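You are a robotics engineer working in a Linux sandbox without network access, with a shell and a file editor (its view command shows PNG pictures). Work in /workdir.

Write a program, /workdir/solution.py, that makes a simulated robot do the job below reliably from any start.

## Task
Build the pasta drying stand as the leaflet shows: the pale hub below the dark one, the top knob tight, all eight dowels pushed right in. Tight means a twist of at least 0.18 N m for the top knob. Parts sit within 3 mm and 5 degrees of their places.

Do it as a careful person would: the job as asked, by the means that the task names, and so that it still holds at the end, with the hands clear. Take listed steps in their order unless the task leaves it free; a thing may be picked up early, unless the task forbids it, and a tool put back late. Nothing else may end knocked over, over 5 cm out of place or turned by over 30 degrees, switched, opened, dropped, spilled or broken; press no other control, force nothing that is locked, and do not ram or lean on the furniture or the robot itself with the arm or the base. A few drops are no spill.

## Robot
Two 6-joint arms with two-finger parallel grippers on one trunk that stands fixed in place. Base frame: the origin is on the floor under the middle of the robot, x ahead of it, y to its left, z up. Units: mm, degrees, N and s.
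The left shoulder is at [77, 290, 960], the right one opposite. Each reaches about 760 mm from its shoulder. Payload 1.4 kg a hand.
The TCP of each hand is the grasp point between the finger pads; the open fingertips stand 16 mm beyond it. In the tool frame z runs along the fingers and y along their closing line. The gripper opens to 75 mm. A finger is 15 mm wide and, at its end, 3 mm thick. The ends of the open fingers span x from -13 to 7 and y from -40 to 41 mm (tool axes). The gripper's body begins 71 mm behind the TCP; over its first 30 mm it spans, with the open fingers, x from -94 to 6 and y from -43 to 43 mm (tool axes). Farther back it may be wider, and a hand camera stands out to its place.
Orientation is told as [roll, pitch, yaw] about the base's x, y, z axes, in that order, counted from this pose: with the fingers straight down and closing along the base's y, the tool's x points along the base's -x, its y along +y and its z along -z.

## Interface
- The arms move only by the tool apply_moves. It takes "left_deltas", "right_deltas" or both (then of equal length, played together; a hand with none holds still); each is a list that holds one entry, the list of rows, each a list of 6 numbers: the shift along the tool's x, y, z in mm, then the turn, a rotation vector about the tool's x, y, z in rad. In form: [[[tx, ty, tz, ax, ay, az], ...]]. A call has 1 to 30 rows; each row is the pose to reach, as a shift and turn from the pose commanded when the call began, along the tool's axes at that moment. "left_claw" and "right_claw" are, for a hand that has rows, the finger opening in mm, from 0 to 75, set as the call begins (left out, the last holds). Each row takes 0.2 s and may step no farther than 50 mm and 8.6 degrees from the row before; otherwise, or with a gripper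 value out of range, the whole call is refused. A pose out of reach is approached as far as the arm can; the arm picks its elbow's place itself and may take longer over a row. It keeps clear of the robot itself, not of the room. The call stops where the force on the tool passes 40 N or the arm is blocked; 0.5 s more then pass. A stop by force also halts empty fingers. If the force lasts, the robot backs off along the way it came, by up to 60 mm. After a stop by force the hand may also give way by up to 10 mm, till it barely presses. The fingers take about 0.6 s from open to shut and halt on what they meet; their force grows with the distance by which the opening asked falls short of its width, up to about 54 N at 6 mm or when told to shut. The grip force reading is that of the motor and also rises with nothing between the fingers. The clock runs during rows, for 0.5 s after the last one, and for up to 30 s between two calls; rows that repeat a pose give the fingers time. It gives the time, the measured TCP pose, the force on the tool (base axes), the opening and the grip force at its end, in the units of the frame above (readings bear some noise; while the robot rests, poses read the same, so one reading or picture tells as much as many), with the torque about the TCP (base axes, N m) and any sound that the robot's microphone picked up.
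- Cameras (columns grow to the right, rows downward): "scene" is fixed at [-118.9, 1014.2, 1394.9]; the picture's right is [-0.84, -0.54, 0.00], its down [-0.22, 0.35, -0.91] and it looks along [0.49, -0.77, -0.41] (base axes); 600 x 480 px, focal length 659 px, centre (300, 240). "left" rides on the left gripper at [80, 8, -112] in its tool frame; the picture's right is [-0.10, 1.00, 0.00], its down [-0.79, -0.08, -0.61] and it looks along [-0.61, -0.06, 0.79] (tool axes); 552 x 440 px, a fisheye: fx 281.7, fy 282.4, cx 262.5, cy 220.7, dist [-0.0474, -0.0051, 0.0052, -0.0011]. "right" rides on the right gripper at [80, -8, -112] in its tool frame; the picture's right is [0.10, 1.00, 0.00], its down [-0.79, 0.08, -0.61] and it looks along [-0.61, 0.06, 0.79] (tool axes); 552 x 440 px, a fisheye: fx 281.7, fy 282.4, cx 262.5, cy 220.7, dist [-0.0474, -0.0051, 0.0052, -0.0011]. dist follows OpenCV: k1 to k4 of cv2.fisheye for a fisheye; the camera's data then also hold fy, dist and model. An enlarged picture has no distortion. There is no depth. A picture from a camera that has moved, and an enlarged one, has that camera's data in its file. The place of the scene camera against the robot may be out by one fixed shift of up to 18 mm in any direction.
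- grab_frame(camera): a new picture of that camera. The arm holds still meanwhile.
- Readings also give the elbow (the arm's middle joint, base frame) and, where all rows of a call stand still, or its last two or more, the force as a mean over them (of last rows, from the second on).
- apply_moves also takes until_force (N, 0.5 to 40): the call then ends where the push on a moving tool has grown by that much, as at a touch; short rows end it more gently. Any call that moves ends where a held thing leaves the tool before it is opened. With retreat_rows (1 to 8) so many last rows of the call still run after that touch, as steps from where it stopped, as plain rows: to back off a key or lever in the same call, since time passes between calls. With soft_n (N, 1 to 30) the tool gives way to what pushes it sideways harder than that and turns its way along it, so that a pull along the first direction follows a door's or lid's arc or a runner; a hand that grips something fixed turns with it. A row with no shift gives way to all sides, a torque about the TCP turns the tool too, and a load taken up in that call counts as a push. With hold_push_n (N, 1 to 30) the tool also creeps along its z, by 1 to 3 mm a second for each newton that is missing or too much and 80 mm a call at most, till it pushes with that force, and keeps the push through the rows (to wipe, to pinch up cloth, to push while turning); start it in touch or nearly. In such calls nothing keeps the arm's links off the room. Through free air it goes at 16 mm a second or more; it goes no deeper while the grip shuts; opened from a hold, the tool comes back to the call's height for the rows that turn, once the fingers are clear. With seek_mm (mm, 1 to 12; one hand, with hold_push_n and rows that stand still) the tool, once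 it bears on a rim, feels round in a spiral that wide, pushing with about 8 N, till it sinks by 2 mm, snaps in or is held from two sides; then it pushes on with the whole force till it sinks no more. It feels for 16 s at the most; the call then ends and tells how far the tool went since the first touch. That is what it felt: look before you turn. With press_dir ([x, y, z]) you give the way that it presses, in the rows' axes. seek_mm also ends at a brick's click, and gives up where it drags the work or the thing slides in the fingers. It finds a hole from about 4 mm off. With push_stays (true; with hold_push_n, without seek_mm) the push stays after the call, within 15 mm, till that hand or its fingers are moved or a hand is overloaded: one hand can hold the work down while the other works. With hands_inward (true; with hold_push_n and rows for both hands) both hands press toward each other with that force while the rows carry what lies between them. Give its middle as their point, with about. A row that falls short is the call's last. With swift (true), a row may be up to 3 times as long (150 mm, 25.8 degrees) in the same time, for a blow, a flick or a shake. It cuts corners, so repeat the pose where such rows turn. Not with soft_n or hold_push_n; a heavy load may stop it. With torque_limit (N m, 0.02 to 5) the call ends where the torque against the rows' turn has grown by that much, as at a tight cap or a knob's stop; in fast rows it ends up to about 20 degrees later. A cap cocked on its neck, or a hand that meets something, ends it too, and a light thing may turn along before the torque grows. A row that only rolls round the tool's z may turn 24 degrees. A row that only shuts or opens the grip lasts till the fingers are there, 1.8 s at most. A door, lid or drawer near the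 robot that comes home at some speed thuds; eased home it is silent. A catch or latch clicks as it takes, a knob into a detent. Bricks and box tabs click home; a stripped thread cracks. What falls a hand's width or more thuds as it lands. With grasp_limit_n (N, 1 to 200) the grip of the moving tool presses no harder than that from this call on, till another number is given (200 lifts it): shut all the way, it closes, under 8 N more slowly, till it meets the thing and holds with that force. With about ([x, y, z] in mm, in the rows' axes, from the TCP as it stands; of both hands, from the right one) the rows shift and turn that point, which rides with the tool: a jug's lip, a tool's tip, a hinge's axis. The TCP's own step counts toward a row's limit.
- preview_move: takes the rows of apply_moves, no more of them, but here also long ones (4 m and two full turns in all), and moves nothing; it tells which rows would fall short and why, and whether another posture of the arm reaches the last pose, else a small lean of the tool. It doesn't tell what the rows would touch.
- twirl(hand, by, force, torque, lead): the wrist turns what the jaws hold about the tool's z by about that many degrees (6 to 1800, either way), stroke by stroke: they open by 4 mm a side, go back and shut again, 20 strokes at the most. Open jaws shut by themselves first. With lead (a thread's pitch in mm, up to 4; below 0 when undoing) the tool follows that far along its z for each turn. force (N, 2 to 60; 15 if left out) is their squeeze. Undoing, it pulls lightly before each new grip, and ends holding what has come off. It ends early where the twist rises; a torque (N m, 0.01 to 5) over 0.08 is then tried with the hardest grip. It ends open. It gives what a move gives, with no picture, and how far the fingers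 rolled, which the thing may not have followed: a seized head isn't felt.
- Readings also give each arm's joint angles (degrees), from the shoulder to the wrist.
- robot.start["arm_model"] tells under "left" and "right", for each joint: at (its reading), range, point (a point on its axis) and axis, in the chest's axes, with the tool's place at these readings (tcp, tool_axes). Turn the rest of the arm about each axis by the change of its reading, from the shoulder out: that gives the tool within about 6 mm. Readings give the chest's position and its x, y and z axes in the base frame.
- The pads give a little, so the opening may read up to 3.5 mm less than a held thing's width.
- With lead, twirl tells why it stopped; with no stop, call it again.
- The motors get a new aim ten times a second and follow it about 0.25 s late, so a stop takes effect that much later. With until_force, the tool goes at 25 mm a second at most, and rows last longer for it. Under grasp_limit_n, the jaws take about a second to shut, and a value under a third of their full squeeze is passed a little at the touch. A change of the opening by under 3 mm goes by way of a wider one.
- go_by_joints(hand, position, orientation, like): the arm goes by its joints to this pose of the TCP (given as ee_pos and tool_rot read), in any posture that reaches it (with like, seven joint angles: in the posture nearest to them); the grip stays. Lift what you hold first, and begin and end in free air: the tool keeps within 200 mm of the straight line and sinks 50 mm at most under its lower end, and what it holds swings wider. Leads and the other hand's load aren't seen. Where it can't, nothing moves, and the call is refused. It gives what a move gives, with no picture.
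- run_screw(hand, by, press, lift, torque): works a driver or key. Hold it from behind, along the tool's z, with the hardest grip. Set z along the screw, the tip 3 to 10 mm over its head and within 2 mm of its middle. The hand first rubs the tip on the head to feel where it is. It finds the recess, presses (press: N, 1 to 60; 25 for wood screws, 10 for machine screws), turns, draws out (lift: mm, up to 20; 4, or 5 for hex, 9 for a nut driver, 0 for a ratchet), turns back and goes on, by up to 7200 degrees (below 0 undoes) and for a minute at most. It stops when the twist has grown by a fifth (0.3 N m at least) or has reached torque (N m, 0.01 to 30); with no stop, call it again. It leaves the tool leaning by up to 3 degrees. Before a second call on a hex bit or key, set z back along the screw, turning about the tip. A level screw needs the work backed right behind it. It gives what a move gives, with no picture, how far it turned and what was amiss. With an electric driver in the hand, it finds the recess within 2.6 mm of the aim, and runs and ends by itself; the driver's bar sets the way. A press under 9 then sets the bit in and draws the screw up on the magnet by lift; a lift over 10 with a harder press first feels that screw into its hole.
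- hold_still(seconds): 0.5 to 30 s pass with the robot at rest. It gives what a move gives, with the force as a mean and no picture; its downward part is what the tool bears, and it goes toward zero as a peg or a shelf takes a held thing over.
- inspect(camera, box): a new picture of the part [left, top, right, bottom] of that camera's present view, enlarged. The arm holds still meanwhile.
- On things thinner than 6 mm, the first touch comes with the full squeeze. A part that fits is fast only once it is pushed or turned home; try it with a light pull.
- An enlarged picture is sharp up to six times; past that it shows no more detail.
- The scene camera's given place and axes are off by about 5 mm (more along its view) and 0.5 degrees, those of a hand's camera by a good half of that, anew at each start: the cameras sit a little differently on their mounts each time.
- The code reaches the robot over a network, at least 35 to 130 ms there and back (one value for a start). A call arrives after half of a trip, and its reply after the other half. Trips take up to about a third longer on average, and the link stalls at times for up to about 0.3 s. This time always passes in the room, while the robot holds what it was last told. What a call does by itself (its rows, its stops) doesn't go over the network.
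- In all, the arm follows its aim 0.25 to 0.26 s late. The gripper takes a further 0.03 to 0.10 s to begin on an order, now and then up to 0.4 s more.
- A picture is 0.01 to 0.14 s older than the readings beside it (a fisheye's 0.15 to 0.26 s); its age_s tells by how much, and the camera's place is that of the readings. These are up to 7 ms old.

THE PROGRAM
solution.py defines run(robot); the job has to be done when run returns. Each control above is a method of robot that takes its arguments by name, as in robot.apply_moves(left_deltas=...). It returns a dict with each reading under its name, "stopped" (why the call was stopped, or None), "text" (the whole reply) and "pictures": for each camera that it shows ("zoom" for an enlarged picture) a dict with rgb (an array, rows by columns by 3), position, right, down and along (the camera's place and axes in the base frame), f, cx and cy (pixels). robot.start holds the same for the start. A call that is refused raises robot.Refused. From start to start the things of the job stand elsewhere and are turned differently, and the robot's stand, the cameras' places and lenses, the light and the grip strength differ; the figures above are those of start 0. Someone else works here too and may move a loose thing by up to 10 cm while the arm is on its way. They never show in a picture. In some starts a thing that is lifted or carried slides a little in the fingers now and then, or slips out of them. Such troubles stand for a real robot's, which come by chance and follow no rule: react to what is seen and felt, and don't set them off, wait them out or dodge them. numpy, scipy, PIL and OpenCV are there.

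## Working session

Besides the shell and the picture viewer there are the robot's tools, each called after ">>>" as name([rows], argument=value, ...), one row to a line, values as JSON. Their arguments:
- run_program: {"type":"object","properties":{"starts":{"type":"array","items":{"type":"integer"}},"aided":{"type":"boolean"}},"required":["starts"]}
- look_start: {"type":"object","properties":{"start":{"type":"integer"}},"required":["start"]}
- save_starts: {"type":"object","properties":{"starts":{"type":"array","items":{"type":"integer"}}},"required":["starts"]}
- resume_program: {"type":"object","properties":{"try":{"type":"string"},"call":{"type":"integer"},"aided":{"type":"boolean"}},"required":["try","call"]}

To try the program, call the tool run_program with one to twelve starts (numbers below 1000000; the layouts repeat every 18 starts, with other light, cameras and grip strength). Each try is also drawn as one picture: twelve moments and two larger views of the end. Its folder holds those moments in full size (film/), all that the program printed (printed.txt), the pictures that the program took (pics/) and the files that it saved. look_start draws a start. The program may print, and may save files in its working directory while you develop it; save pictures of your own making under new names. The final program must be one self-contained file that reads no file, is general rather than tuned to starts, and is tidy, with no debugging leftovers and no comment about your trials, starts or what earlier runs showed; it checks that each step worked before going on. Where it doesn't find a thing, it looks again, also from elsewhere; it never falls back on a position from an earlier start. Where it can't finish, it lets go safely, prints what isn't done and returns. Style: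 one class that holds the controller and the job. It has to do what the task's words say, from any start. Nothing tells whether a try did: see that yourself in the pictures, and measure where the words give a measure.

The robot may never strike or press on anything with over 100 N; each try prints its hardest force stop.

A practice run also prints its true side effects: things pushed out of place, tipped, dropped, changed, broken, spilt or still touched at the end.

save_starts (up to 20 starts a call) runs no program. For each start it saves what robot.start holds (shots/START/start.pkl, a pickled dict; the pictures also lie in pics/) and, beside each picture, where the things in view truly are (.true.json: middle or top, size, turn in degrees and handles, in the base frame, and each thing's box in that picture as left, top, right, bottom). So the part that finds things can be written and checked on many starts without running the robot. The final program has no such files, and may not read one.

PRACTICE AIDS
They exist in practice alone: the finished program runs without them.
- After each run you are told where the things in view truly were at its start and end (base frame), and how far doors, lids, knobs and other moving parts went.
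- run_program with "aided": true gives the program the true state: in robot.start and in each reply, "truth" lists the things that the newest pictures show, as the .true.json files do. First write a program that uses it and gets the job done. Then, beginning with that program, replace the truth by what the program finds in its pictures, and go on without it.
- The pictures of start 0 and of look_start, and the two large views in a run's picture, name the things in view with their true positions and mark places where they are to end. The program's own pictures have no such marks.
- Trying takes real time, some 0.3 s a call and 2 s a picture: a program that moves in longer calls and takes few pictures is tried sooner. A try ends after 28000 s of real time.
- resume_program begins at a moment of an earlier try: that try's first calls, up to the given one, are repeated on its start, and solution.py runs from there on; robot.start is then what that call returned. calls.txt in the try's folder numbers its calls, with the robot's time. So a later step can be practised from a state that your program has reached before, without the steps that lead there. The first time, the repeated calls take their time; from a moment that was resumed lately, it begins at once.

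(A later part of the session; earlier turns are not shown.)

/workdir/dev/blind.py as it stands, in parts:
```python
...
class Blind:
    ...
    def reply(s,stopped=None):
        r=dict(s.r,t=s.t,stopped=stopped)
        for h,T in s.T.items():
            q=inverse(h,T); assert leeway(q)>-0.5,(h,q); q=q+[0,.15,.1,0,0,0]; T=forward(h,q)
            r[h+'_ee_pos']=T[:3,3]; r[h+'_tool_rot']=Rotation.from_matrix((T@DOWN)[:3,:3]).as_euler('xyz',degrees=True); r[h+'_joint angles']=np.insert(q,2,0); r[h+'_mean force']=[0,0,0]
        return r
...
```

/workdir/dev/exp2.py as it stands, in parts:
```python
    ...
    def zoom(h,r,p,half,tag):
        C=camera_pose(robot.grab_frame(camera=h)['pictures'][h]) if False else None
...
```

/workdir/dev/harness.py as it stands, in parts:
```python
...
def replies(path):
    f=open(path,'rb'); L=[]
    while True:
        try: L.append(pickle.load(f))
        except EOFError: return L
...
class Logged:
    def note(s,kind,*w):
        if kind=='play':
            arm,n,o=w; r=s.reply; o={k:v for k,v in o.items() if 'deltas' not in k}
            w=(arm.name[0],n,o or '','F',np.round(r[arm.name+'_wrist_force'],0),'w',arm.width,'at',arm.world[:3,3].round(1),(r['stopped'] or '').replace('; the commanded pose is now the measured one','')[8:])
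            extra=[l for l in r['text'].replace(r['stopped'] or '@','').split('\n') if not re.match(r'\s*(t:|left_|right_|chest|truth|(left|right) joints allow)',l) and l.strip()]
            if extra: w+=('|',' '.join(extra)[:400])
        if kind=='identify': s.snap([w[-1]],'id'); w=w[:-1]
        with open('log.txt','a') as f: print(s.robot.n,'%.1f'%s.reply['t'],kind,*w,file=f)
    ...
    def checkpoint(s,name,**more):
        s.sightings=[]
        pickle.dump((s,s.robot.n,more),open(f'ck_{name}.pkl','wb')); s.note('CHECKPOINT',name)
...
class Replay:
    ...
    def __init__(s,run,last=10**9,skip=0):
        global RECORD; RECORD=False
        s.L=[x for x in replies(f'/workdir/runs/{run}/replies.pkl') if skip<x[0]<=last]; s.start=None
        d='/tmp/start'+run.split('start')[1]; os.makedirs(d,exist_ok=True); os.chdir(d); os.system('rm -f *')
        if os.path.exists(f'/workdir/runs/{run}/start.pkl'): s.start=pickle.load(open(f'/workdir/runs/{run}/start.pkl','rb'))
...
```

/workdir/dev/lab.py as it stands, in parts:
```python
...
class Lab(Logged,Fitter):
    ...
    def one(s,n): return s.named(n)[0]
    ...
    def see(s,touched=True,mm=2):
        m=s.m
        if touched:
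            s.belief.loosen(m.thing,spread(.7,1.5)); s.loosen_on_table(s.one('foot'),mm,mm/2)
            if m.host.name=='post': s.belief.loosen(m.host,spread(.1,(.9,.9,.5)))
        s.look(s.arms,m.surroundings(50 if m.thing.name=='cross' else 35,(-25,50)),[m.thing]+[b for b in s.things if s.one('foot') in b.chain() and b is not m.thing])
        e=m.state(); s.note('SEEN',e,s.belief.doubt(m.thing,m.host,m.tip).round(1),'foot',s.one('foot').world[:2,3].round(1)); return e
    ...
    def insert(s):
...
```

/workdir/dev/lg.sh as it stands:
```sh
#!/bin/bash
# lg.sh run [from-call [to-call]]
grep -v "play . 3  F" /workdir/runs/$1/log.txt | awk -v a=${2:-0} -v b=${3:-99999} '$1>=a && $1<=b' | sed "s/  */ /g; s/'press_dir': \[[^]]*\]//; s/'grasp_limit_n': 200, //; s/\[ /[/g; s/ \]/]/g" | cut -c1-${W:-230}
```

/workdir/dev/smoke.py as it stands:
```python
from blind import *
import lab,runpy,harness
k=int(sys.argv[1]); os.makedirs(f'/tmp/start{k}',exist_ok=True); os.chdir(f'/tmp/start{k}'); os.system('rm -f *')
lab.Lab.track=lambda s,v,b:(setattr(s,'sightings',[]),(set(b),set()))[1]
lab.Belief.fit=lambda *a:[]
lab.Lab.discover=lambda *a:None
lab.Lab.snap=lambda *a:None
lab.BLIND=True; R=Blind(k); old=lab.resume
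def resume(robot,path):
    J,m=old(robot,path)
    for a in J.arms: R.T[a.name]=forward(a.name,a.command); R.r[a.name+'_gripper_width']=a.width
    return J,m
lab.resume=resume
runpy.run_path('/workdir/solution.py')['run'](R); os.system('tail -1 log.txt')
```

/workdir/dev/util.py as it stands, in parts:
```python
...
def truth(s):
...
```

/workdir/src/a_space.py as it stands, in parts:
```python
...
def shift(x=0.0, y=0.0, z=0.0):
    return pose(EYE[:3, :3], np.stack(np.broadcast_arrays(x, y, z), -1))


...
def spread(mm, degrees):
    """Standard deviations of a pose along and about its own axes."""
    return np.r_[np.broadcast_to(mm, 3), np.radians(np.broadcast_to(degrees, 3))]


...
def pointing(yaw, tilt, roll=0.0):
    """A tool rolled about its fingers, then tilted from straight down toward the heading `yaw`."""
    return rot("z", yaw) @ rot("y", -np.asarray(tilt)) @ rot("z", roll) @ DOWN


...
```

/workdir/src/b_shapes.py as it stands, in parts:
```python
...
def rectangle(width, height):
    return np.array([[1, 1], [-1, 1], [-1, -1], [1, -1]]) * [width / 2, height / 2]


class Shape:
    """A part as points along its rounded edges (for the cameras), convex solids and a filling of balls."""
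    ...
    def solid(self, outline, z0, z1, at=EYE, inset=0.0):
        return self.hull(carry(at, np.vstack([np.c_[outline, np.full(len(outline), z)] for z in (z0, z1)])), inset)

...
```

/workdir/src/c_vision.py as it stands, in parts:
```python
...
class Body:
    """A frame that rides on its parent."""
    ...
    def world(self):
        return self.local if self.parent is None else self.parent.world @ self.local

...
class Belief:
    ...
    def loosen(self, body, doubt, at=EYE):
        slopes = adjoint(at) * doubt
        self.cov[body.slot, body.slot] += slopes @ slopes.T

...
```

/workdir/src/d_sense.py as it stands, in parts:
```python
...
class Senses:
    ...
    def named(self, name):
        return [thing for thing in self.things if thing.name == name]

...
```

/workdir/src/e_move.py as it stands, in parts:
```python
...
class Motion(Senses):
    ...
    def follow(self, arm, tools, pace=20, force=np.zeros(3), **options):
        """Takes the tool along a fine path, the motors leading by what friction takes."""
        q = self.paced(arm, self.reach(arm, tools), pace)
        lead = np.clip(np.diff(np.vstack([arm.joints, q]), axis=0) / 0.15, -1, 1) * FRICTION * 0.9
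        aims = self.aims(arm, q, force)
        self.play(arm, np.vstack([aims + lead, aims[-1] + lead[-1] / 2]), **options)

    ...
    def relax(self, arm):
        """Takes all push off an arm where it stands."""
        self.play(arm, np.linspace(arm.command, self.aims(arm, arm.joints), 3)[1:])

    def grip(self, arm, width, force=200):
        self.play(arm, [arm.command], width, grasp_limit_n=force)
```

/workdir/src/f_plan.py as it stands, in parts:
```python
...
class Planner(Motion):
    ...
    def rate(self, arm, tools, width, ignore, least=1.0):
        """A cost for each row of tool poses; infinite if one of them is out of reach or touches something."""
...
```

```bash
cd /workdir; ls start0/pics v runs/029_start3 | head -80; W=170 dev/lg.sh 029_start3 625 675
```

```text
runs/029_start3:
calls.txt
ck_held.pkl
ck_s0.pkl
ck_s12.pkl
ck_s16.pkl
ck_s20.pkl
ck_s24.pkl
ck_s26.pkl
ck_s28.pkl
ck_s4.pkl
ck_s8.pkl
film
film.png
log.txt
pics
printed.txt
replies.pkl
solution.py
z479.jpg
z489.jpg
z490.jpg
z491.jpg
z513.jpg
z514.jpg
z515.jpg
z537.jpg
z538.jpg
z539.jpg
z561.jpg
z562.jpg
z563.jpg
z585.jpg
z586.jpg
z587.jpg
z609.jpg
z610.jpg
z611.jpg
z633.jpg
z634.jpg
z635.jpg
z647.jpg
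z648.jpg
z649.jpg
z661.jpg
z662.jpg
z663.jpg

start0/pics:
000_left.json
000_left.png
000_right.json
000_right.png
000_scene.json
000_scene.png

v:
a.png
leaf.png
parts.png
sc0.png
sc1.png
sc2.png
625 908.5 play r 2 F [-1. 1. -0.] w 32.6 at [410.8 60.4 1064.3] 
626 909.5 play r 1 {'right_claw': 50.0} F [2. 3. 1.] w 49.6 at [410.6 60.4 1061.1] 
627 913.1 play r 15 {'right_claw': 50.0} F [-3. -2. -2.] w 49.6 at [413.9 55.8 1064.7] 
628 915.1 play r 1 {'grasp_limit_n': 12, 'right_claw': 0.0} F [-0. 1. 1.] w 33.0 at [413.9 55.5 1064.5] 
629 918.8 play r 15 F [-2. -4. -0.] w 33.0 at [409.7 60.5 1064.4] 
629 918.8 stroke 24 [0.16 0.94 -0.42 0.06 0.07 0.11] [0.03, -0.02, 0.1] [-0.02, -0.03, 0.01] 7.6
630 919.8 play r 2 F [-2. -2. -2.] w 33.0 at [410.2 59.6 1064.6] 
631 920.8 play r 1 {'right_claw': 50.0} F [-1. -1. -2.] w 49.9 at [410.1 60.2 1065.4] 
633 921.9 wide l:foo97 l:cro97 l:dow100 l:dow78 l:dow76 l:dow60 [0. 0. -0.]
634 921.9 wide r:foo100 r:pal94 r:dow100 r:dar70 r:spa97 r:dis69 r:kno73 [0.2 -0.5 0.3]
635 921.9 look r:kno52 r:dar92 r:dis72 [-0. -0.1 0.2]
635 921.9 SEEN [0.45 -0.55 -14.04 -0.05 0.2 -58.34] [0.7 0.2 0.3 0.5 0.8 5.3] foot [412.1 59.8]
635 921.9 CHECKPOINT s24
635 921.9 truth [([413.0, 61.0, 1012.0], -15.0)]
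636 926.5 play r 15 {'right_claw': 50.0} F [1. 1. 1.] w 49.9 at [413.7 56.3 1063.6] 
637 928.6 play r 1 {'grasp_limit_n': 12, 'right_claw': 0.0} F [-3. -2. 0.] w 32.8 at [413.2 56.4 1060.2] 
638 932.2 play r 15 F [0. 0. 1.] w 32.8 at [409.6 61.4 1060.6] 
638 932.2 stroke 25 [0.23 0.47 -0.31 0.04 0.14 0.05] [0.06, 0.01, 0.03] [0.06, -0.02, 0.04] 15.0
639 933.2 play r 2 F [-0. -0. 1.] w 32.8 at [409.9 60.9 1060.5] 
640 934.3 play r 1 {'right_claw': 50.0} F [1. 2. 1.] w 50.2 at [409.9 60.1 1057.9] 
641 938.0 play r 15 {'right_claw': 50.0} F [-5. -2. -4.] w 50.2 at [413.8 56.8 1061.6] 
642 940.0 play r 1 {'grasp_limit_n': 12, 'right_claw': 0.0} F [1. 2. 2.] w 32.7 at [414.1 56.6 1063.3] 
643 943.7 play r 15 F [-2. -2. 0.] w 32.7 at [409.8 61.8 1063.3] 
643 943.7 stroke 26 [0.08 1.29 -1.24 0.2 0.12 0.25] [0.06, -0.07, 0.25] [0.02, 0.02, -0.12] 13.4
644 944.7 play r 2 F [-0. -1. -2.] w 32.7 at [410.4 61.1 1063.6] 
645 945.7 play r 1 {'right_claw': 50.0} F [1. 2. 2.] w 49.5 at [410.3 61.3 1064.9] 
647 946.8 wide l:foo97 l:cro98 l:dow100 l:dow82 l:dow74 l:dow59 [0.1 -0. -0.]
648 946.8 wide r:foo100 r:pal93 r:dow100 r:dar75 r:spa97 r:dis67 r:kno64 [0.4 -0. 0.]
649 946.8 look r:kno50 r:dar92 r:dis74 [0. -0.1 0.2]
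649 946.8 SEEN [0.42 -0.71 -14.3 0.04 0.2 -58.3] [0.8 0.2 0.4 0.5 1. 5.5] foot [412. 59.7]
649 946.8 CHECKPOINT s26
649 946.8 truth [([413.0, 61.0, 1012.0], -15.0)]
650 951.5 play r 15 {'right_claw': 50.0} F [-4. -1. -2.] w 49.5 at [413.8 56.6 1062.6] 
651 953.3 play r 1 {'grasp_limit_n': 12, 'right_claw': 0.0} F [1. 1. 0.] w 32.8 at [414. 58.1 1064.4] 
652 956.9 play r 15 F [4. 5. 6.] w 27.3 at [414.2 61.3 1066.7] 
652 956.9 stroke 27 [0.6 1.31 -0.73 0.29 0.04 0.13] [-0.11, 0.07, 0.01] [-0.18, 0.04, -0.05] 10.5
653 957.9 play r 2 F [-1. -2. 0.] w 27.3 at [414.9 60.9 1066.6] 
654 959.0 play r 1 {'right_claw': 50.0} F [-1. -3. -1.] w 50.4 at [414.7 60.9 1066.9] 
655 962.6 play r 15 {'right_claw': 50.0} F [-7. -3. -4.] w 50.4 at [414.1 56.8 1065.1] 
656 964.6 play r 1 {'grasp_limit_n': 12, 'right_claw': 0.0} F [-2. -1. 0.] w 32.8 at [413.3 56.7 1062.] 
657 968.2 play r 15 F [-2. -3. -0.] w 32.8 at [408.6 61.1 1062.1] 
657 968.2 stroke 28 [0.11 1.09 -0.92 0.09 0.13 0.15] [0.0, -0.01, 0.12] [0.03, 0.0, -0.03] 7.2
658 969.5 play r 2 F [-2. -3. -1.] w 32.8 at [410. 60. 1062.5] 
659 970.6 play r 1 {'right_claw': 50.0} F [2. 2. 2.] w 49.8 at [409.7 60.3 1062.7] 
661 971.9 wide l:foo97 l:cro100 l:dow100 l:dow80 l:dow74 l:dow58 [0.1 -0. 0.]
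662 971.9 wide r:foo100 r:cro100 r:pal95 r:dow100 r:dar74 r:spa97 r:dis66 r:kno65 [0.6 0. 0.4]
663 971.9 look r:kno49 r:dar92 r:dis75 [0. -0.1 0.2]
663 971.9 SEEN [0.54 -0.89 -14.33 0.03 0.18 -58.33] [0.8 0.2 0.4 0.5 1. 5.7] foot [412.1 59.5]
663 971.9 CHECKPOINT s28
663 971.9 truth [([413.0, 61.0, 1012.0], -15.0)]
664 976.5 play r 15 {'right_claw': 50.0} F [-4. -2. -2.] w 49.8 at [414.3 56. 1065.3] 
665 978.5 play r 1 {'grasp_limit_n': 12, 'right_claw': 0.0} F [0. 1. 2.] w 32.5 at [414.4 55.9 1065.3] 
666 982.2 play r 15 F [-1. -4. -3.] w 19.5 at [416.9 61. 1070.4] 
666 982.2 stroke 29 [0.56 0.96 0.59 0.25 -0.09 0.06] [0.03, -0.01, 0.02] [0.0, -0.1, 0.02] 0.3
667 983.0 play r 2 F [-3. -4. -3.] w 5.9 at [421.1 59.3 1072.9] in row 2 (right hand): the held thing left the tool
```

View /workdir/start0/pics/000_scene.png

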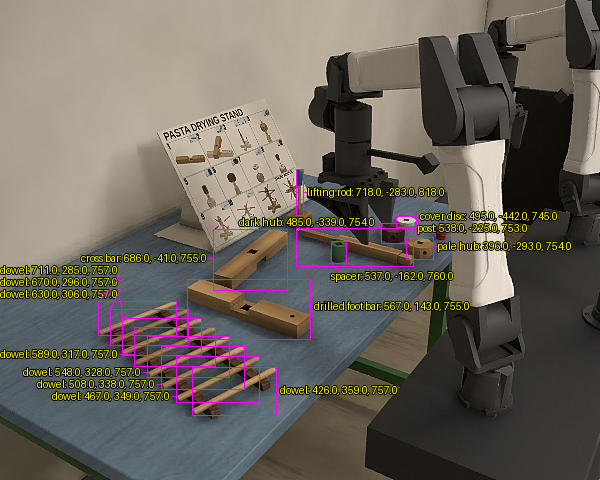

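```bash
cd /workdir; cat > solution.py <<'EOF'
import sys; sys.path.insert(0,'/workdir/dev')
from lab import *
def run(robot):
    J,_=resume(robot,'029_start3/ck_s24.pkl'); s=J; m=s.m
    knob,post=s.one('knob'),s.one('post'); arm=s.right; L=s.left
    p=post.world[:3,3]; mid=np.degrees(np.arctan2(p[1]+300,p[0]-60))
    def arc(a,b,dz=0): return shift(*knob.world[:3,3]+[0,0,dz])@rot('z',np.linspace(a,b,20)+mid)@shift(z=23)@pointing(0,44)@shift(z=-6)
    def now(): return np.degrees(np.arctan2(arm.world[1,2],arm.world[0,2]))-mid
    for k,(force,limit,pace,end) in enumerate([(25,.25,40,-40)]*3+[(40,.3,10,10),(54,.5,10,10),(54,.8,10,10),(54,1.2,10,10)]):
        s.follow(arm,arc(now(),40),40,claw=50); s.grip(arm,0,force); a=now()
        try: s.follow(arm,arc(40,end),pace,torque_limit=limit); why=None
        except Blocked as e: why=e
        s.note('stroke',k,limit,'turned %.1f'%(a-now()),s.reply['right_wrist_torque'],s.reply['left_wrist_torque'],s.reply['right_gripper_force'],why)
        s.relax(arm); s.note('relaxed %.1f'%(a-now())); s.grip(arm,50)
        if k>=2:
            s.belief.loosen(knob,spread((.1,.1,1),(.2,.2,0.01))); s.see(); s.checkpoint('t%d'%k)
EOF
cd dev; python3 -W ignore smoke.py 3
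```

```text
690 69.3 CHECKPOINT t6
```

>>> resume_program(try="029_start3", call=635, aided=true)

```text
start 3: the program ran to its end; ended at 1005 s after 55 calls; force stops 0; side effects: tree cross is still touched; picture: runs/030_start3/film.png
truly, at the start (base frame, mm): drilled foot bar middle [442.0, 62.0, 755.0], turned 168.0 degrees; cross bar middle [540.0, 191.0, 755.0], turned -178.0 degrees; post middle [527.0, -168.0, 753.0], turned -85.0 degrees; lifting rod middle [498.0, -385.0, 818.0], turned -143.0 degrees; pale hub middle [360.0, -260.0, 754.0], turned 176.0 degrees; dowel middle [416.0, 400.0, 757.0], turned 175.0 degrees; dowel middle [458.0, 396.0, 757.0], turned 175.0 degrees; dowel middle [499.0, 392.0, 757.0], turned 175.0 degrees; dowel middle [541.0, 388.0, 757.0], turned 175.0 degrees; dark hub middle [460.0, -286.0, 754.0], turned -110.0 degrees; dowel middle [583.0, 384.0, 757.0], turned 175.0 degrees; dowel middle [625.0, 380.0, 757.0], turned 175.0 degrees; dowel middle [667.0, 376.0, 757.0], turned 175.0 degrees; dowel middle [709.0, 372.0, 757.0], turned 175.0 degrees; spacer middle [538.0, -57.0, 760.0], turned 47.0 degrees; cover disc middle [552.0, -274.0, 745.0], turned -120.0 degrees
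truly, at the end (base frame, mm): drilled foot bar middle [403.0, 63.0, 755.0], turned 163.0 degrees; cross bar middle [403.0, 63.0, 755.0], turned 74.0 degrees; post middle [402.0, 63.0, 895.0], turned -17.0 degrees; lifting rod middle [302.0, 93.0, 815.0], turned -62.0 degrees; pale hub middle [402.0, 63.0, 944.0], turned 163.0 degrees; dowel middle [416.0, 400.0, 757.0], turned 175.0 degrees; dowel middle [458.0, 396.0, 757.0], turned 175.0 degrees; dowel middle [499.0, 392.0, 757.0], turned 175.0 degrees; dowel middle [541.0, 388.0, 757.0], turned 175.0 degrees; dark hub middle [401.0, 63.0, 1012.0], turned -17.0 degrees; dowel middle [583.0, 384.0, 757.0], turned 175.0 degrees; dowel middle [625.0, 380.0, 757.0], turned 175.0 degrees; dowel middle [667.0, 376.0, 757.0], turned 175.0 degrees; dowel middle [708.0, 372.0, 757.0], turned 175.0 degrees; spacer middle [401.0, 63.0, 978.0], turned 73.0 degrees; cover disc middle [401.0, 63.0, 1031.0], turned -107.0 degrees
```

```bash
cd /workdir; W=260 dev/lg.sh 030_start3 636 700 | grep -v "wide\|look"; cat runs/030_start3/printed.txt | tail -20
```

```text
636 926.4 play r 15 {'right_claw': 50.0} F [-3. -1. -2.] w 49.7 at [413.8 56.3 1064.3] 
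637 928.1 play r 1 {'grasp_limit_n': 25, 'right_claw': 0.0} F [2. 1. 3.] w 32.3 at [414. 56.6 1062.8] 
638 932.5 play r 15 {'torque_limit': 0.25} F [-3. -5. -1.] w 32.3 at [410.2 60.3 1062.8] 
638 932.5 stroke 0 0.25 turned 79.5 [0.04, -0.07, 0.06] [-0.02, 0.04, 0.01] 21.5 None
639 933.5 play r 2 F [-2. -3. -1.] w 32.3 at [410.4 60. 1063.] 
639 933.5 relaxed 79.5
640 934.5 play r 1 {'right_claw': 50.0} F [-1. -2. -2.] w 50.2 at [410.6 59.8 1064.] 
641 938.2 play r 15 {'right_claw': 50.0} F [-1. -1. -1.] w 50.2 at [414.2 56.6 1064.7] 
642 940.0 play r 1 {'grasp_limit_n': 25, 'right_claw': 0.0} F [-2. -0. 0.] w 32.5 at [414.3 56.6 1064.6] 
643 944.7 play r 15 {'torque_limit': 0.25} F [3. 3. 2.] w 32.4 at [410.7 62. 1065.1] in row 13 (right hand): the torque grew by the amount asked
643 944.7 stroke 1 0.25 turned 73.4 [-0.03, 0.06, 0.04] [0.0, 0.16, -0.04] 21.7 stopped in row 13 (right hand): the torque grew by the amount asked; the commanded pose is now the measured one
644 945.7 play r 2 F [-0. -0. 0.] w 32.4 at [411. 61.7 1065.] 
644 945.7 relaxed 73.5
645 946.7 play r 1 {'right_claw': 50.0} F [1. 1. 1.] w 49.5 at [410.4 61.2 1062.9] 
646 950.2 play r 14 {'right_claw': 50.0} F [0. 1. -0.] w 49.5 at [413.3 56.2 1063.9] 
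647 951.9 play r 1 {'grasp_limit_n': 25, 'right_claw': 0.0} F [-1. 0. -0.] w 32.3 at [413.4 56. 1063.6] 
648 953.0 play r 15 {'torque_limit': 0.25} F [-3. -2. -4.] w 32.3 at [411.8 58.3 1063.8] in row 3 (right hand): the torque grew by the amount asked
648 953.0 stroke 2 0.25 turned 1.3 [0.07, -0.08, 0.02] [0.1, 0.02, -0.02] 21.5 stopped in row 3 (right hand): the torque grew by the amount asked; the commanded pose is now the measured one
649 954.0 play r 2 F [-5. -3. -5.] w 32.3 at [412. 58.7 1063.9] 
649 954.0 relaxed 1.1
650 955.0 play r 1 {'right_claw': 50.0} F [0. 1. 0.] w 49.5 at [412.5 58.7 1063.9] 
654 956.2 SEEN [0.39 -0.2 -14.23 -0.65 0.08 -58.58] [0.4 0.7 0.5 1.2 0.8 5.5] foot [412.2 60.1]
654 956.2 CHECKPOINT t2
655 958.2 play r 2 {'right_claw': 50.0} F [-5. -3. -2.] w 49.5 at [413.1 56.2 1064.8] 
656 959.6 play r 1 {'grasp_limit_n': 40, 'right_claw': 0.0} F [-3. -2. -1.] w 32.1 at [413.4 56.2 1064.9] 
657 961.0 play r 18 {'torque_limit': 0.3} F [-2. -1. -3.] w 32.1 at [410.7 56.6 1065.1] in row 4 (right hand): the torque grew by the amount asked
657 961.0 stroke 3 0.3 turned 2.2 [0.06, -0.03, 0.04] [0.05, 0.01, -0.03] 37.1 stopped in row 4 (right hand): the torque grew by the amount asked; the commanded pose is now the measured one
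658 962.0 play r 2 F [-4. -3. -4.] w 32.1 at [411.9 57. 1065.3] 
658 962.0 relaxed 2.2
659 963.0 play r 1 {'right_claw': 50.0} F [-0. -0. -1.] w 50.0 at [412.3 56.5 1065.5] 
663 964.1 SEEN [0.54 -0.24 -14.37 -0.81 0.45 -58.73] [0.4 0.9 0.5 1.4 0.9 5.7] foot [412. 60.1]
663 964.1 CHECKPOINT t3
664 966.4 play r 3 {'right_claw': 50.0} F [-4. -3. -2.] w 50.0 at [414. 56.1 1065.7] 
665 967.9 play r 1 {'grasp_limit_n': 54, 'right_claw': 0.0} F [-2. -0. -0.] w 32.0 at [413.9 56.4 1065.8] 
666 972.8 play r 18 {'torque_limit': 0.5} F [-1. -1. -0.] w 32.0 at [408.3 58.6 1066.] in row 11 (right hand): the torque grew by the amount asked
666 972.8 stroke 4 0.5 turned 14.3 [-0.01, 0.03, 0.1] [-0.06, 0.01, -0.02] 56.9 stopped in row 11 (right hand): the torque grew by the amount asked; the commanded pose is now the measured one
667 973.9 play r 2 F [0. -1. -1.] w 32.0 at [408.8 58.4 1066.4] 
667 973.9 relaxed 14.3
668 974.9 play r 1 {'right_claw': 50.0} F [-0. -1. -1.] w 50.0 at [408.5 58.7 1066.2] 
672 976.0 SEEN [0.76 0.04 -14.23 -0.39 0.61 -58.83] [0.5 0.9 0.4 1. 0.8 5.9] foot [411. 60.3]
672 976.0 CHECKPOINT t4
673 978.7 play r 6 {'right_claw': 50.0} F [-4. -2. -3.] w 50.0 at [412.9 56.4 1065.6] 
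674 980.2 play r 1 {'grasp_limit_n': 54, 'right_claw': 0.0} F [-3. -2. -2.] w 32.2 at [413.4 56.4 1065.6] 
675 986.9 play r 18 {'torque_limit': 0.8} F [4. 1. 4.] w 32.2 at [404.5 61.1 1066.3] 
675 986.9 stroke 5 0.8 turned 25.6 [-0.08, 0.03, 0.79] [-0.03, 0.32, -0.54] 57.5 None
676 987.9 play r 2 F [-2. -2. 0.] w 32.2 at [404.1 60.9 1065.9] 
676 987.9 relaxed 25.2
677 988.9 play r 1 {'right_claw': 50.0} F [-1. -1. -2.] w 50.5 at [404.1 61. 1066.7] 
681 990.1 SEEN [0.95 0.17 -14.42 -0.31 0.82 -58.87] [0.6 0.7 0.4 0.9 0.8 6.1] foot [406.8 60.8]
681 990.1 CHECKPOINT t5
682 993.3 play r 8 {'right_claw': 50.0} F [-4. -3. -3.] w 50.5 at [405.7 57.5 1065.1] 
683 994.9 play r 1 {'grasp_limit_n': 54, 'right_claw': 0.0} F [-0. 1. 0.] w 31.6 at [405.5 58.5 1065.] 
684 1000.7 play r 18 {'torque_limit': 1.2} F [2. -0. 1.] w 31.6 at [397.2 63.4 1065.2] 
684 1000.7 stroke 6 1.2 turned 24.7 [0.04, 0.03, 0.93] [-0.01, 0.23, -0.76] 56.6 None
685 1001.7 play r 2 F [-1. -2. -4.] w 31.6 at [396.2 64. 1065.] 
685 1001.7 relaxed 24.1
686 1002.8 play r 1 {'right_claw': 50.0} F [-1. -2. -2.] w 50.0 at [397. 64.4 1067.3] 
690 1003.9 SEEN [0.88 0.09 -14.41 -0.34 0.8 -58.92] [0.6 0.7 0.4 0.8 0.8 6.3] foot [402.7 61.3]
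690 1003.9 CHECKPOINT t6
```

```bash
cd /workdir
ls runs/018_start3/pics | head -20; python3 - <<'EOF'
import cv2,glob,numpy as np
f=sorted(glob.glob('/workdir/runs/018_start3/pics/*left*.png'))
print(f[:6])
ims=[cv2.resize(cv2.imread(x),None,fx=1.6,fy=1.6,interpolation=cv2.INTER_CUBIC) for x in f[:1]]
cv2.imwrite('/workdir/v/a.png',np.hstack(ims))
EOF
```

```text
000_left.json
000_left.png
000_right.json
000_right.png
000_scene.json
000_scene.png
003_left.json
003_left.png
004_zoom.json
004_zoom.png
008_right.json
008_right.png
009_zoom.json
009_zoom.png
010_zoom.json
010_zoom.png
012_left.json
012_left.png
015_right.json
015_right.png
['/workdir/runs/018_start3/pics/000_left.png', '/workdir/runs/018_start3/pics/003_left.png', '/workdir/runs/018_start3/pics/012_left.png', '/workdir/runs/018_start3/pics/017_left.png', '/workdir/runs/018_start3/pics/023_left.png', '/workdir/runs/018_start3/pics/037_left.png']
```

View /workdir/v/a.png

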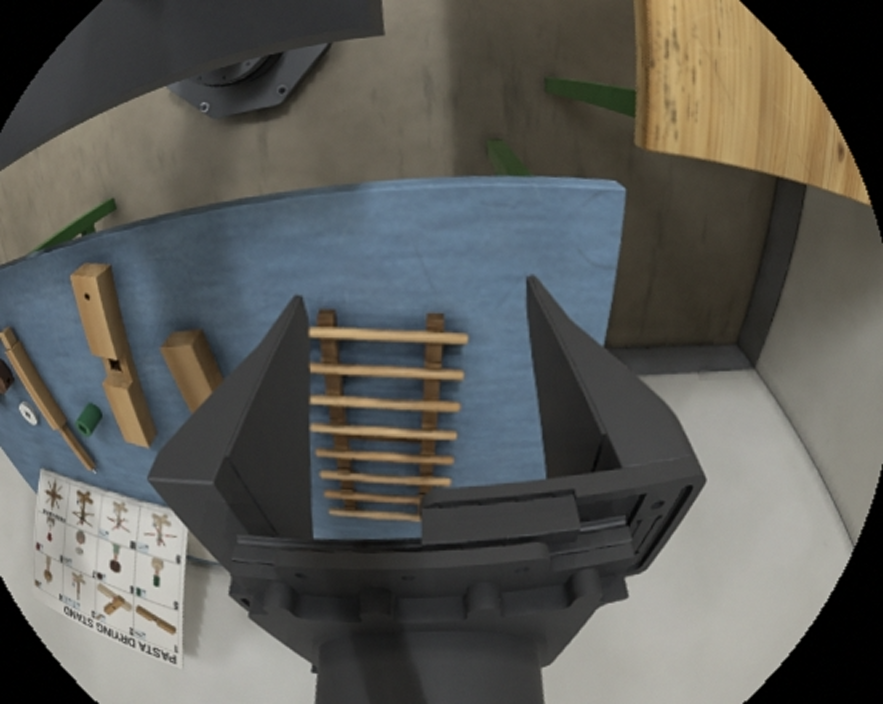

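```bash
cd /workdir; grep -h "identify dowel" runs/011_start0/log.txt | head -3; ls runs/011_start0 | head -40; python3 - <<'EOF'
import cv2,glob,numpy as np,re
L=[l for l in open('/workdir/runs/011_start0/log.txt') if 'identify dowel' in l]
f=sorted(glob.glob('/workdir/runs/011_start0/pics/*zoom.png'))
print(len(f),[x[-12:] for x in f])
ims=[cv2.resize(cv2.imread(x),(330,330)) for x in f[:12]]
cv2.imwrite('/workdir/v/a.png',np.vstack([np.hstack(ims[i:i+4]) for i in (0,4,8)]))
EOF
```

```text
calls.txt
film
film.png
log.pkl
pics
printed.txt
solution.pygrep: runs/011_start0/log.txt: No such file or directory
Traceback (most recent call last):
  File "<stdin>", line 2, in <module>
FileNotFoundError: [Errno 2] No such file or directory: '/workdir/runs/011_start0/log.txt'
```

View /workdir/v/a.png

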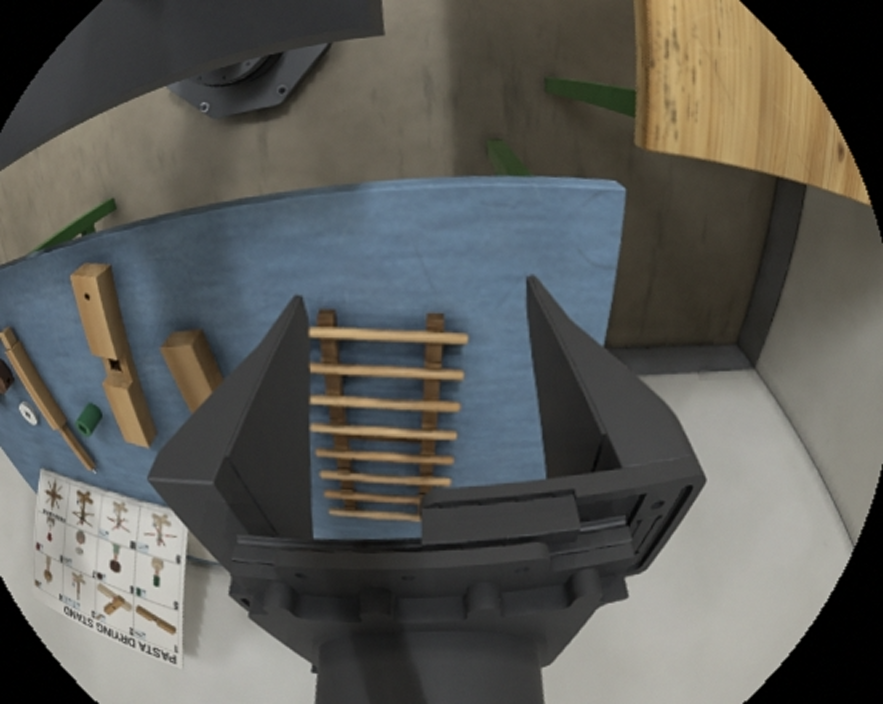

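```bash
cd /workdir; grep -rh "dowel rest" runs/0[23]*/pics/*.true.json 2>/dev/null | head -1; python3 - <<'EOF'
import cv2,glob,numpy as np,re,sys,pickle
sys.path.insert(0,'/workdir/dev')
from harness import *
f=sorted(glob.glob('/workdir/runs/011_start0/pics/*zoom.png'))
print(len(f))
ims=[cv2.resize(cv2.imread(x),(330,330)) for x in f[:12]]
cv2.imwrite('/workdir/v/a.png',np.vstack([np.hstack(ims[i:i+4]) for i in (0,4,8)]))
seen=set()
for run in ('018_start3','029_start3'):
  for n,k,kw,r in replies(f'/workdir/runs/{run}/replies.pkl'):
    for t in r.get('truth',[]) or []:
        if t['name'] not in seen: seen.add(t['name']); print({k:v for k,v in t.items() if k!='box'})
EOF
```

```text
2Traceback (most recent call last):
  File "<stdin>", line 7, in <module>
    return _nx.concatenate(arrs, 1, dtype=dtype, casting=casting)
           ~~~~~~~~~~~~~~~^^^^^^^^^^^^^^^^^^^^^^^^^^^^^^^^^^^^^^^
ValueError: need at least one array to concatenate
```

View /workdir/v/a.png

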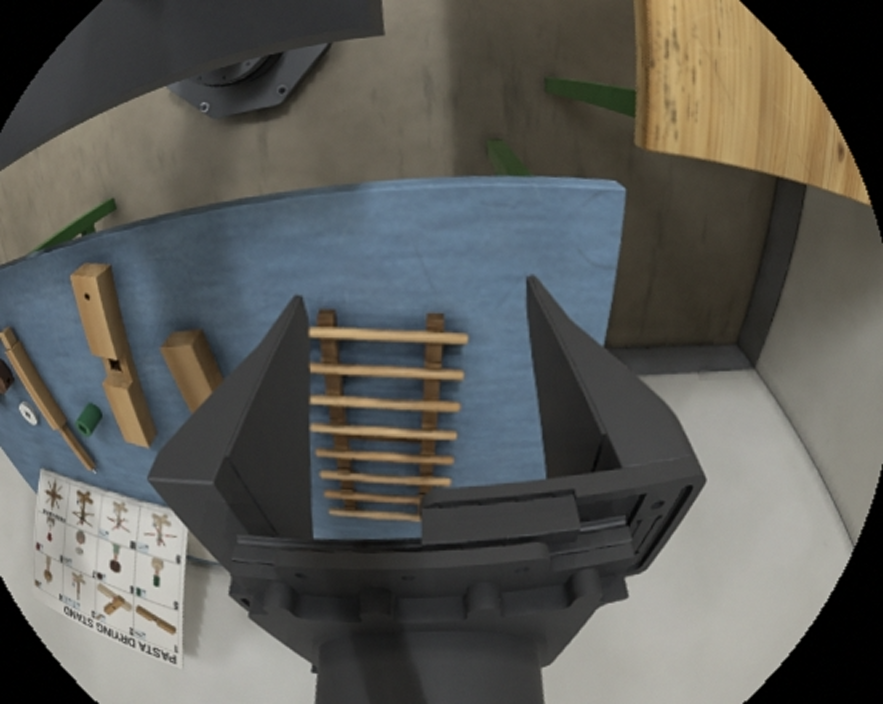

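```bash
cd /workdir; python3 - <<'EOF'
import sys
sys.path.insert(0,'/workdir/dev')
from harness import *
seen=set()
for run in ('018_start3','023_start3','029_start3'):
  for n,k,kw,r in replies(f'/workdir/runs/{run}/replies.pkl'):
    for t in r.get('truth',[]) or []:
        if t['name'] not in seen: seen.add(t['name']); print({k:v for k,v in t.items() if k!='box'})
EOF
cat dev/lay.py; python3 - <<'EOF'
import sys
sys.path.insert(0,'/workdir/dev')
from harness import *
for k in range(18):
    T=truth(k); yaw=lambda m,ax=0:np.degrees(np.arctan2(m[1,ax],m[0,ax]))
    d=sorted([b for b in T if b.name=='dowel'],key=lambda b:b.world[0,3])
    o=[]
    for n in ('foot','cross','post','block','pale','dark','spacer','disc'):
        b=[b for b in T if b.name==n]
        if not b: o.append(n[:2]+'?'); continue
        b=b[0]; w=b.world@(shift(z=125) if n=='post' else EYE)
        o.append('%s(%.0f,%.0f%s)'%(n[:2],w[0,3],w[1,3],',%.0f'%yaw(w,2 if n=='post' else 0) if n in('foot','cross','post') else ''))
    print(k,*o,'dow',len(d),d[0].world[:2,3].astype(int),d[-1].world[:2,3].astype(int))
EOF
```

```text
{'name': 'drilled foot bar', 'centre': [442.0, 62.0, 755.0], 'size': [260.0, 44.0, 30.0], 'yaw': 168.0, 'tilt': 0, 'foot_top_z': [740.0, 770.0]}
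{'name': 'cross bar', 'centre': [540.0, 191.0, 755.0], 'size': [260.0, 44.0, 30.0], 'yaw': -178.0, 'tilt': 0, 'foot_top_z': [740.0, 770.0]}
{'name': 'post', 'centre': [527.0, -168.0, 753.0], 'size': [26.0, 26.0, 307.0], 'yaw': -85.0, 'tilt': 90, 'foot_top_z': [740.0, 766.0]}
{'name': 'lifting rod', 'centre': [498.0, -385.0, 818.0], 'size': [16.0, 16.0, 140.0], 'yaw': -143.0, 'tilt': 0, 'foot_top_z': [748.0, 888.0]}
{'name': 'pale hub', 'centre': [360.0, -260.0, 754.0], 'size': [56.0, 56.0, 28.0], 'yaw': 176.0, 'tilt': 0, 'foot_top_z': [740.0, 768.0]}
{'name': 'dowel', 'centre': [416.0, 400.0, 757.0], 'size': [10.0, 10.0, 160.0], 'yaw': 175.0, 'tilt': 90, 'foot_top_z': [751.0, 763.0]}
{'name': 'dark hub', 'centre': [460.0, -286.0, 754.0], 'size': [56.0, 56.0, 28.0], 'yaw': -110.0, 'tilt': 0, 'foot_top_z': [740.0, 768.0]}
{'name': 'spacer', 'centre': [538.0, -57.0, 760.0], 'size': [31.0, 31.0, 40.0], 'yaw': 47.0, 'tilt': 0, 'foot_top_z': [740.0, 780.0]}
{'name': 'cover disc', 'centre': [552.0, -274.0, 745.0], 'size': [46.0, 46.0, 10.0], 'yaw': -120.0, 'tilt': 0, 'foot_top_z': [740.0, 750.0]}
{'name': 'top knob', 'centre': [380.0, -370.0, 755.0], 'size': [34.0, 34.0, 31.0], 'yaw': -16.0, 'tilt': 0, 'foot_top_z': [740.0, 771.0]}
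{'name': 'dowel rest', 'centre': [561.0, 386.0, 748.0], 'size': [116.0, 324.0, 16.0], 'yaw': -95.0, 'tilt': 0, 'foot_top_z': [740.0, 756.0]}
{'name': 'rod block', 'centre': [498.0, -385.0, 755.0], 'size': [50.0, 50.0, 30.0], 'yaw': -53.0, 'tilt': 0, 'foot_top_z': [740.0, 770.0]}
import json,sys
sys.path.insert(0,'/workdir/dev')
from geo import *
S=shapes()
im=np.full((3*560,6*330,3),255,np.uint8)
for s in range(18):
    B=truth_bodies(s,S)
    ox,oy=(s%6)*330,(s//6)*560
    def px(p): return np.c_[ox+(p[:,0]-100)*0.44,oy+280-p[:,1]*0.44].astype(np.int32)
    col=dict(foot=(0,100,200),cross=(0,170,230),post=(100,100,0),pale=(120,200,250),dark=(20,40,80),spacer=(0,160,0),disc=(180,180,180),rod=(255,0,0),block=(100,150,200),dowel=(50,120,180))
    for b in B:
        for h in b.shape.hulls:
            cv2.fillConvexPoly(im,cv2.convexHull(px(carry(b.world,h))),col[b.name])
    for y in (300,-300):
        a=np.linspace(-1.5,1.5,50); cv2.polylines(im,[px(np.c_[60+570*np.cos(a),y+570*np.sin(a)])],False,(200,200,200))
    for x in range(200,900,100): cv2.polylines(im,[px(np.array([[x,-10],[x,10]]))],False,(0,0,0))
    cv2.putText(im,str(s),(ox+5,oy+20),0,0.7,(0,0,0),2)
    d=sorted([b.world[:2,3].round().astype(int).tolist() for b in B if b.name=='dowel'])
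    print(s,' '.join('%s(%d,%d,%d)'%(b.name,*b.world[:2,3],np.degrees(np.arctan2(*(b.world[1::-1,2] if b.name=='post' else b.world[1::-1,0])))) for b in sorted(B,key=lambda b:b.name) if b.name not in('dowel','block')),'dow',len(d),d[0],d[-1])
cv2.imwrite('v/a.png',im)
0 fo(567,143,-180) cr(686,-41,-83) po(538,-225,-1) bl(718,-283) pa(396,-293) da(485,-339) sp(537,-162) di(495,-442) dow 8 [426 359] [711 285]
1 fo(657,210,7) cr(436,95,-71) po(498,-89,-6) bl(561,-275) pa(367,-268) da(476,-239) sp(400,-342) di(601,-187) dow 8 [349 386] [641 423]
2 fo(547,51,-115) cr(501,231,3) po(587,-155,14) bl(503,-366) pa(392,-294) da(512,-270) sp(383,-64) di(653,-380) dow 8 [398 394] [690 425]
3 fo(442,62,168) cr(540,191,-178) po(527,-168,5) bl(498,-385) pa(360,-260) da(460,-286) sp(538,-57) di(552,-274) dow 8 [416 400] [709 372]
4 fo(323,139,105) cr(614,360,84) po(377,-78,-14) bl(480,-221) pa(268,-206) da(368,-236) sp(479,147) di(491,-309) dow 8 [252 469] [546 461]
5 fo(428,-43,-178) cr(359,132,-103) po(421,-124,-2) bl(451,-319) pa(296,-216) da(444,-207) sp(311,-306) di(435,-425) dow 8 [291 411] [579 467]
6 fo(357,34,108) cr(626,103,-19) po(464,-153,0) bl(547,-321) pa(296,-240) da(448,-312) sp(638,-79) di(504,-34) dow 8 [446 384] [710 256]
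7 fo(385,23,-39) cr(647,41,-64) po(408,-153,6) bl(488,-349) pa(312,-293) da(427,-240) sp(351,-376) di(516,-230) dow 8 [294 286] [568 394]
8 fo(373,22,88) cr(631,76,-114) po(465,-166,4) bl(530,-349) pa(379,-247) da(471,-268) sp(491,4) di(585,-464) dow 8 [386 361] [679 393]
9 fo(607,104,115) cr(354,108,50) po(395,-182,3) bl(531,-313) pa(239,-254) da(366,-305) sp(493,46) di(419,-56) dow 8 [249 341] [521 454]
10 fo(485,-80,8) cr(579,78,175) po(401,-236,1) bl(458,-413) pa(248,-351) da(379,-319) sp(545,-324) di(356,-409) dow 8 [252 272] [517 399]
11 fo(476,99,-59) cr(595,278,174) po(503,-106,14) bl(570,-278) pa(375,-232) da(479,-227) sp(543,-355) di(667,-256) dow 8 [376 415] [670 412]
12 fo(645,80,-166) cr(510,205,-9) po(513,-182,-2) bl(569,-326) pa(335,-289) da(463,-268) sp(408,81) di(537,-53) dow 8 [334 366] [628 369]
13 fo(515,151,32) cr(325,94,80) po(417,-107,-1) bl(583,-283) pa(312,-201) da(451,-207) sp(511,-21) di(590,-31) dow 8 [381 413] [669 470]
14 fo(493,-77,71) cr(455,130,7) po(532,-260,4) bl(586,-332) pa(332,-381) da(433,-390) sp(488,-520) di(353,-177) dow 8 [342 305] [636 284]
15 fo(364,-76,-86) cr(518,-54,-96) po(413,-257,-5) bl(573,-334) pa(293,-365) da(401,-361) sp(655,-258) di(522,-492) dow 8 [421 171] [708 235]
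16 fo(534,-100,-8) cr(461,114,-3) po(462,-205,13) bl(532,-461) pa(291,-400) da(409,-301) sp(476,-383) di(295,-103) dow 8 [354 275] [640 342]
17 fo(351,187,-16) cr(579,191,-90) po(374,-61,2) bl(437,-268) pa(325,-250) da(394,-160) sp(276,-156) di(337,15) dow 8 [330 520] [619 466]
```

```bash
cd /workdir; cat > dev/t21.py <<'EOF'
from lab import *
class R: start=None; Refused=Exception
s,_=resume(R,'030_start3/ck_t4.pkl'); L=s.left
dow=sorted(s.named('dowel'),key=lambda b:b.world[0,3])
rail=Shape('dark')
for y in (50,-50): rail.solid(rectangle(324,16)+[0,y],0,16)
rack=Body('rack',shift(561,386,740)@rot('z',-5)); rack.shape=rail; s.fixtures.append(rack)
def grip(place,tilt,depth=7): return inv(LYING['dowel'][1])@shift(place,0,17)@pointing(0,tilt)@shift(z=-depth)
rolls=np.arange(-50,51,10.)
for d in (dow[0],dow[4],dow[7]):
  print('dowel',d.world[:3,3])
  for tilt in (10,20,30,40):
    for place in (-25,-10):
      o=[]
      for flip in (0,180):
        syms=rot('x',flip)@rot('z',rolls)
        T=shift(z=np.array([0,20,45]))@(d.world@syms@grip(place,tilt))[:,None]
        c=s.rate(L,T,28,(d,s.right)); o.append(' '.join('%3.1f'%x if x<9 else ' - ' for x in c))
      print(tilt,place,' | '.join(o))
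print('insertion: best cost over roll for direction')
p=s.one('post').world[:3,3]
dirs=np.arange(30,211,15); print(dirs)
for z in (944,1012):
  for tilt in (10,20,30,40):
    for place in (-25,-10):
      rr=np.arange(-90,91,10.)
      mouth=shift(p[0],p[1],z)@rot('z',dirs)@shift(28)@rot('y',90)
      T=(mouth[:,None,None]@shift(z=80+np.array([-18,5,30]))@rot('x',180)@rot('z',rr)[:,None])@grip(place,tilt)
      c=s.rate(L,T,24,(s.right,)); print(z,tilt,place,' '.join('%3.1f/%3d'%(x.min(),rr[x.argmin()]) if x.min()<9 else '   -   ' for x in c))
EOF
cd dev; python3 -W ignore t21.py
```

```text
dowel [415.04 400.38 757.26]
10 -25  -   -   -  1.3 1.5 2.2  -   -   -   -   -  | 1.6 1.0 0.8 0.6 0.5 0.5 0.5 0.7 1.4  -   - 
10 -10  -   -   -  1.0 1.1 1.3 1.9  -   -   -   -  | 1.4 1.0 0.7 0.6 0.5 0.4 0.5 0.6 1.4  -   - 
20 -25  -   -   -  2.0  -   -   -   -   -   -   -  |  -  1.4 1.0 0.9 0.6 0.5 0.5 0.9 1.3  -   - 
20 -10  -   -   -  1.4 2.3  -   -   -   -   -   -  | 2.4 1.2 0.8 0.6 0.5 0.4 0.5 0.6 1.2  -   - 
30 -25  -   -   -   -   -   -   -   -   -   -   -  |  -  1.8 1.3 1.1 0.7 0.5 0.6 1.1 1.7  -   - 
30 -10  -   -   -   -   -   -   -   -   -   -   -  |  -  1.4 0.9 0.6 0.5 0.4 0.5 0.6 1.2  -   - 
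40 -25  -   -   -   -   -   -   -   -   -   -   -  |  -  2.1 1.6 1.7 0.8 0.6 0.8 1.8 4.2  -   - 
40 -10  -   -   -   -   -   -   -   -   -   -   -  |  -  1.4 0.9 0.6 0.5 0.4 0.5 0.6 1.3  -   - 
dowel [583.4  384.52 756.79]
10 -25  -   -   -   -   -   -  1.0 1.2 1.3  -   -  |  -   -  0.7 0.6 0.5 0.7  -   -   -   -   - 
10 -10  -   -   -   -   -   -  0.8 0.9 1.1  -   -  |  -   -  0.7 0.5 0.5 0.6  -   -   -   -   - 
20 -25  -   -   -   -   -   -  1.6 2.1 2.6  -   -  |  -   -  0.9 0.8 0.6 0.6  -   -   -   -   - 
20 -10  -   -   -   -   -   -  1.2 1.4 1.7  -   -  |  -   -  0.8 0.6 0.5 0.5  -   -   -   -   - 
30 -25  -   -   -   -   -   -   -   -   -   -   -  |  -   -  1.8 1.1 0.7 0.6  -   -   -   -   - 
30 -10  -   -   -   -   -   -   -   -   -   -   -  |  -   -  1.0 0.6 0.5 0.5  -   -   -   -   - 
40 -25  -   -   -   -   -   -   -   -   -   -   -  |  -   -   -  2.2 0.9 0.7  -   -   -   -   - 
40 -10  -   -   -   -   -   -   -   -   -   -   -  |  -   -  1.1 0.6 0.5 0.5  -   -   -   -   - 
dowel [709.41 372.9  756.84]
10 -25  -   -   -   -   -   -   -   -   -   -   -  |  -   -  0.8  -   -   -   -   -   -   -   - 
10 -10  -   -   -   -   -   -   -   -   -   -   -  |  -   -  0.8  -   -   -   -   -   -   -   - 
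20 -25  -   -   -   -   -   -   -   -   -   -   -  |  -   -  1.0  -   -   -   -   -   -   -   - 
20 -10  -   -   -   -   -   -   -   -   -   -   -  |  -   -  0.9  -   -   -   -   -   -   -   - 
30 -25  -   -   -   -   -   -   -   -   -   -   -  |  -   -  1.9  -   -   -   -   -   -   -   - 
30 -10  -   -   -   -   -   -   -   -   -   -   -  |  -   -  1.0  -   -   -   -   -   -   -   - 
40 -25  -   -   -   -   -   -   -   -   -   -   -  |  -   -   -   -   -   -   -   -   -   -   - 
40 -10  -   -   -   -   -   -   -   -   -   -   -  |  -   -  1.2  -   -   -   -   -   -   -   - 
insertion: best cost over roll for direction
[ 30  45  60  75  90 105 120 135 150 165 180 195 210]
944 10 -25 1.1/ 80 0.5/ 80 0.6/ 60 0.4/ 50 0.5/ 40 0.5/ 50 0.4/ 50 0.4/ 50 0.4/-50 0.4/-50 0.5/-50 0.5/-40 0.4/-50
944 10 -10 0.9/ 80 0.5/ 80 0.5/ 60 0.5/ 50 0.7/ 50 0.6/ 50 0.4/ 60 0.5/ 60 0.5/-60 0.4/-60 0.5/-50 0.7/-50 0.6/-50
944 20 -25    -    0.7/ 80 0.6/ 70 0.4/ 50 0.3/ 30 0.3/ 20 0.3/ 10 0.3/ 40 0.3/-40 0.3/-10 0.3/  0 0.3/-30 0.3/-40
944 20 -10 2.0/ 90 0.6/ 80 0.5/ 70 0.4/ 50 0.4/ 40 0.5/ 40 0.4/ 50 0.4/ 50 0.4/-50 0.4/-50 0.5/-40 0.4/-40 0.4/-40
944 30 -25    -       -    0.5/ 80 0.5/ 60 0.3/ 30 0.3/ 10 0.3/  0 0.3/-20 0.3/ 30 0.3/ 10 0.3/  0 0.3/-10 0.4/-50
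944 30 -10    -       -    0.6/ 80 0.4/ 50 0.3/ 30 0.3/  0 0.3/  0 0.3/-30 0.3/ 30 0.3/  0 0.3/  0 0.3/-30 0.4/-40
944 40 -25    -       -       -    0.7/ 70 0.3/ 30 0.2/ 10 0.2/-10 0.3/-30 0.3/ 40 0.3/ 10 0.3/-10 0.3/-30 0.5/-10
944 40 -10    -       -    1.6/ 80 0.6/ 60 0.3/ 30 0.2/  0 0.2/-10 0.3/-30 0.3/ 40 0.3/ 10 0.3/  0 0.3/-10 0.4/-10
1012 10 -25 0.5/ 90 0.5/ 90 0.4/ 70 0.3/ 60 0.3/ 40 0.3/ 50 0.3/ 50 0.4/ 50 0.6/-20 0.3/-50 0.3/-50 0.3/-40 0.3/-50
1012 10 -10 0.5/ 90 0.5/ 80 0.4/ 70 0.4/ 60 0.3/ 50 0.3/ 50 0.3/ 50 0.5/ 50 0.6/-20 0.3/-50 0.3/-50 0.3/-50 0.3/-50
1012 20 -25    -    0.5/ 90 0.5/ 80 0.4/ 60 0.3/ 40 0.3/ 30 0.3/ 30 0.3/ 40 0.4/-40 0.3/-40 0.3/-30 0.2/-30 0.3/-40
1012 20 -10 2.0/ 90 0.5/ 90 0.5/ 70 0.3/ 60 0.3/ 40 0.3/ 30 0.3/ 50 0.3/ 50 0.4/-20 0.3/-50 0.3/-30 0.3/-30 0.3/-50
1012 30 -25    -    2.2/ 90 0.5/ 80 0.5/ 70 0.3/ 30 0.3/ 20 0.3/ 20 0.3/ 10 0.3/-40 0.3/-10 0.3/-20 0.3/-30 0.4/-60
1012 30 -10    -    1.5/ 90 0.5/ 80 0.4/ 60 0.3/ 40 0.2/ 20 0.3/ 20 0.3/ 40 0.3/-40 0.3/-20 0.2/-20 0.2/-30 0.3/-50
1012 40 -25    -       -    1.6/ 90 0.6/ 70 0.3/ 50 0.2/ 20 0.3/ 10 0.3/-20 0.3/ 30 0.3/  0 0.3/-20 0.3/-40 0.5/-60
1012 40 -10    -       -    1.1/ 90 0.5/ 70 0.3/ 30 0.2/ 20 0.3/ 10 0.3/-20 0.3/ 30 0.3/  0 0.3/-10 0.3/-40 0.4/-60
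```

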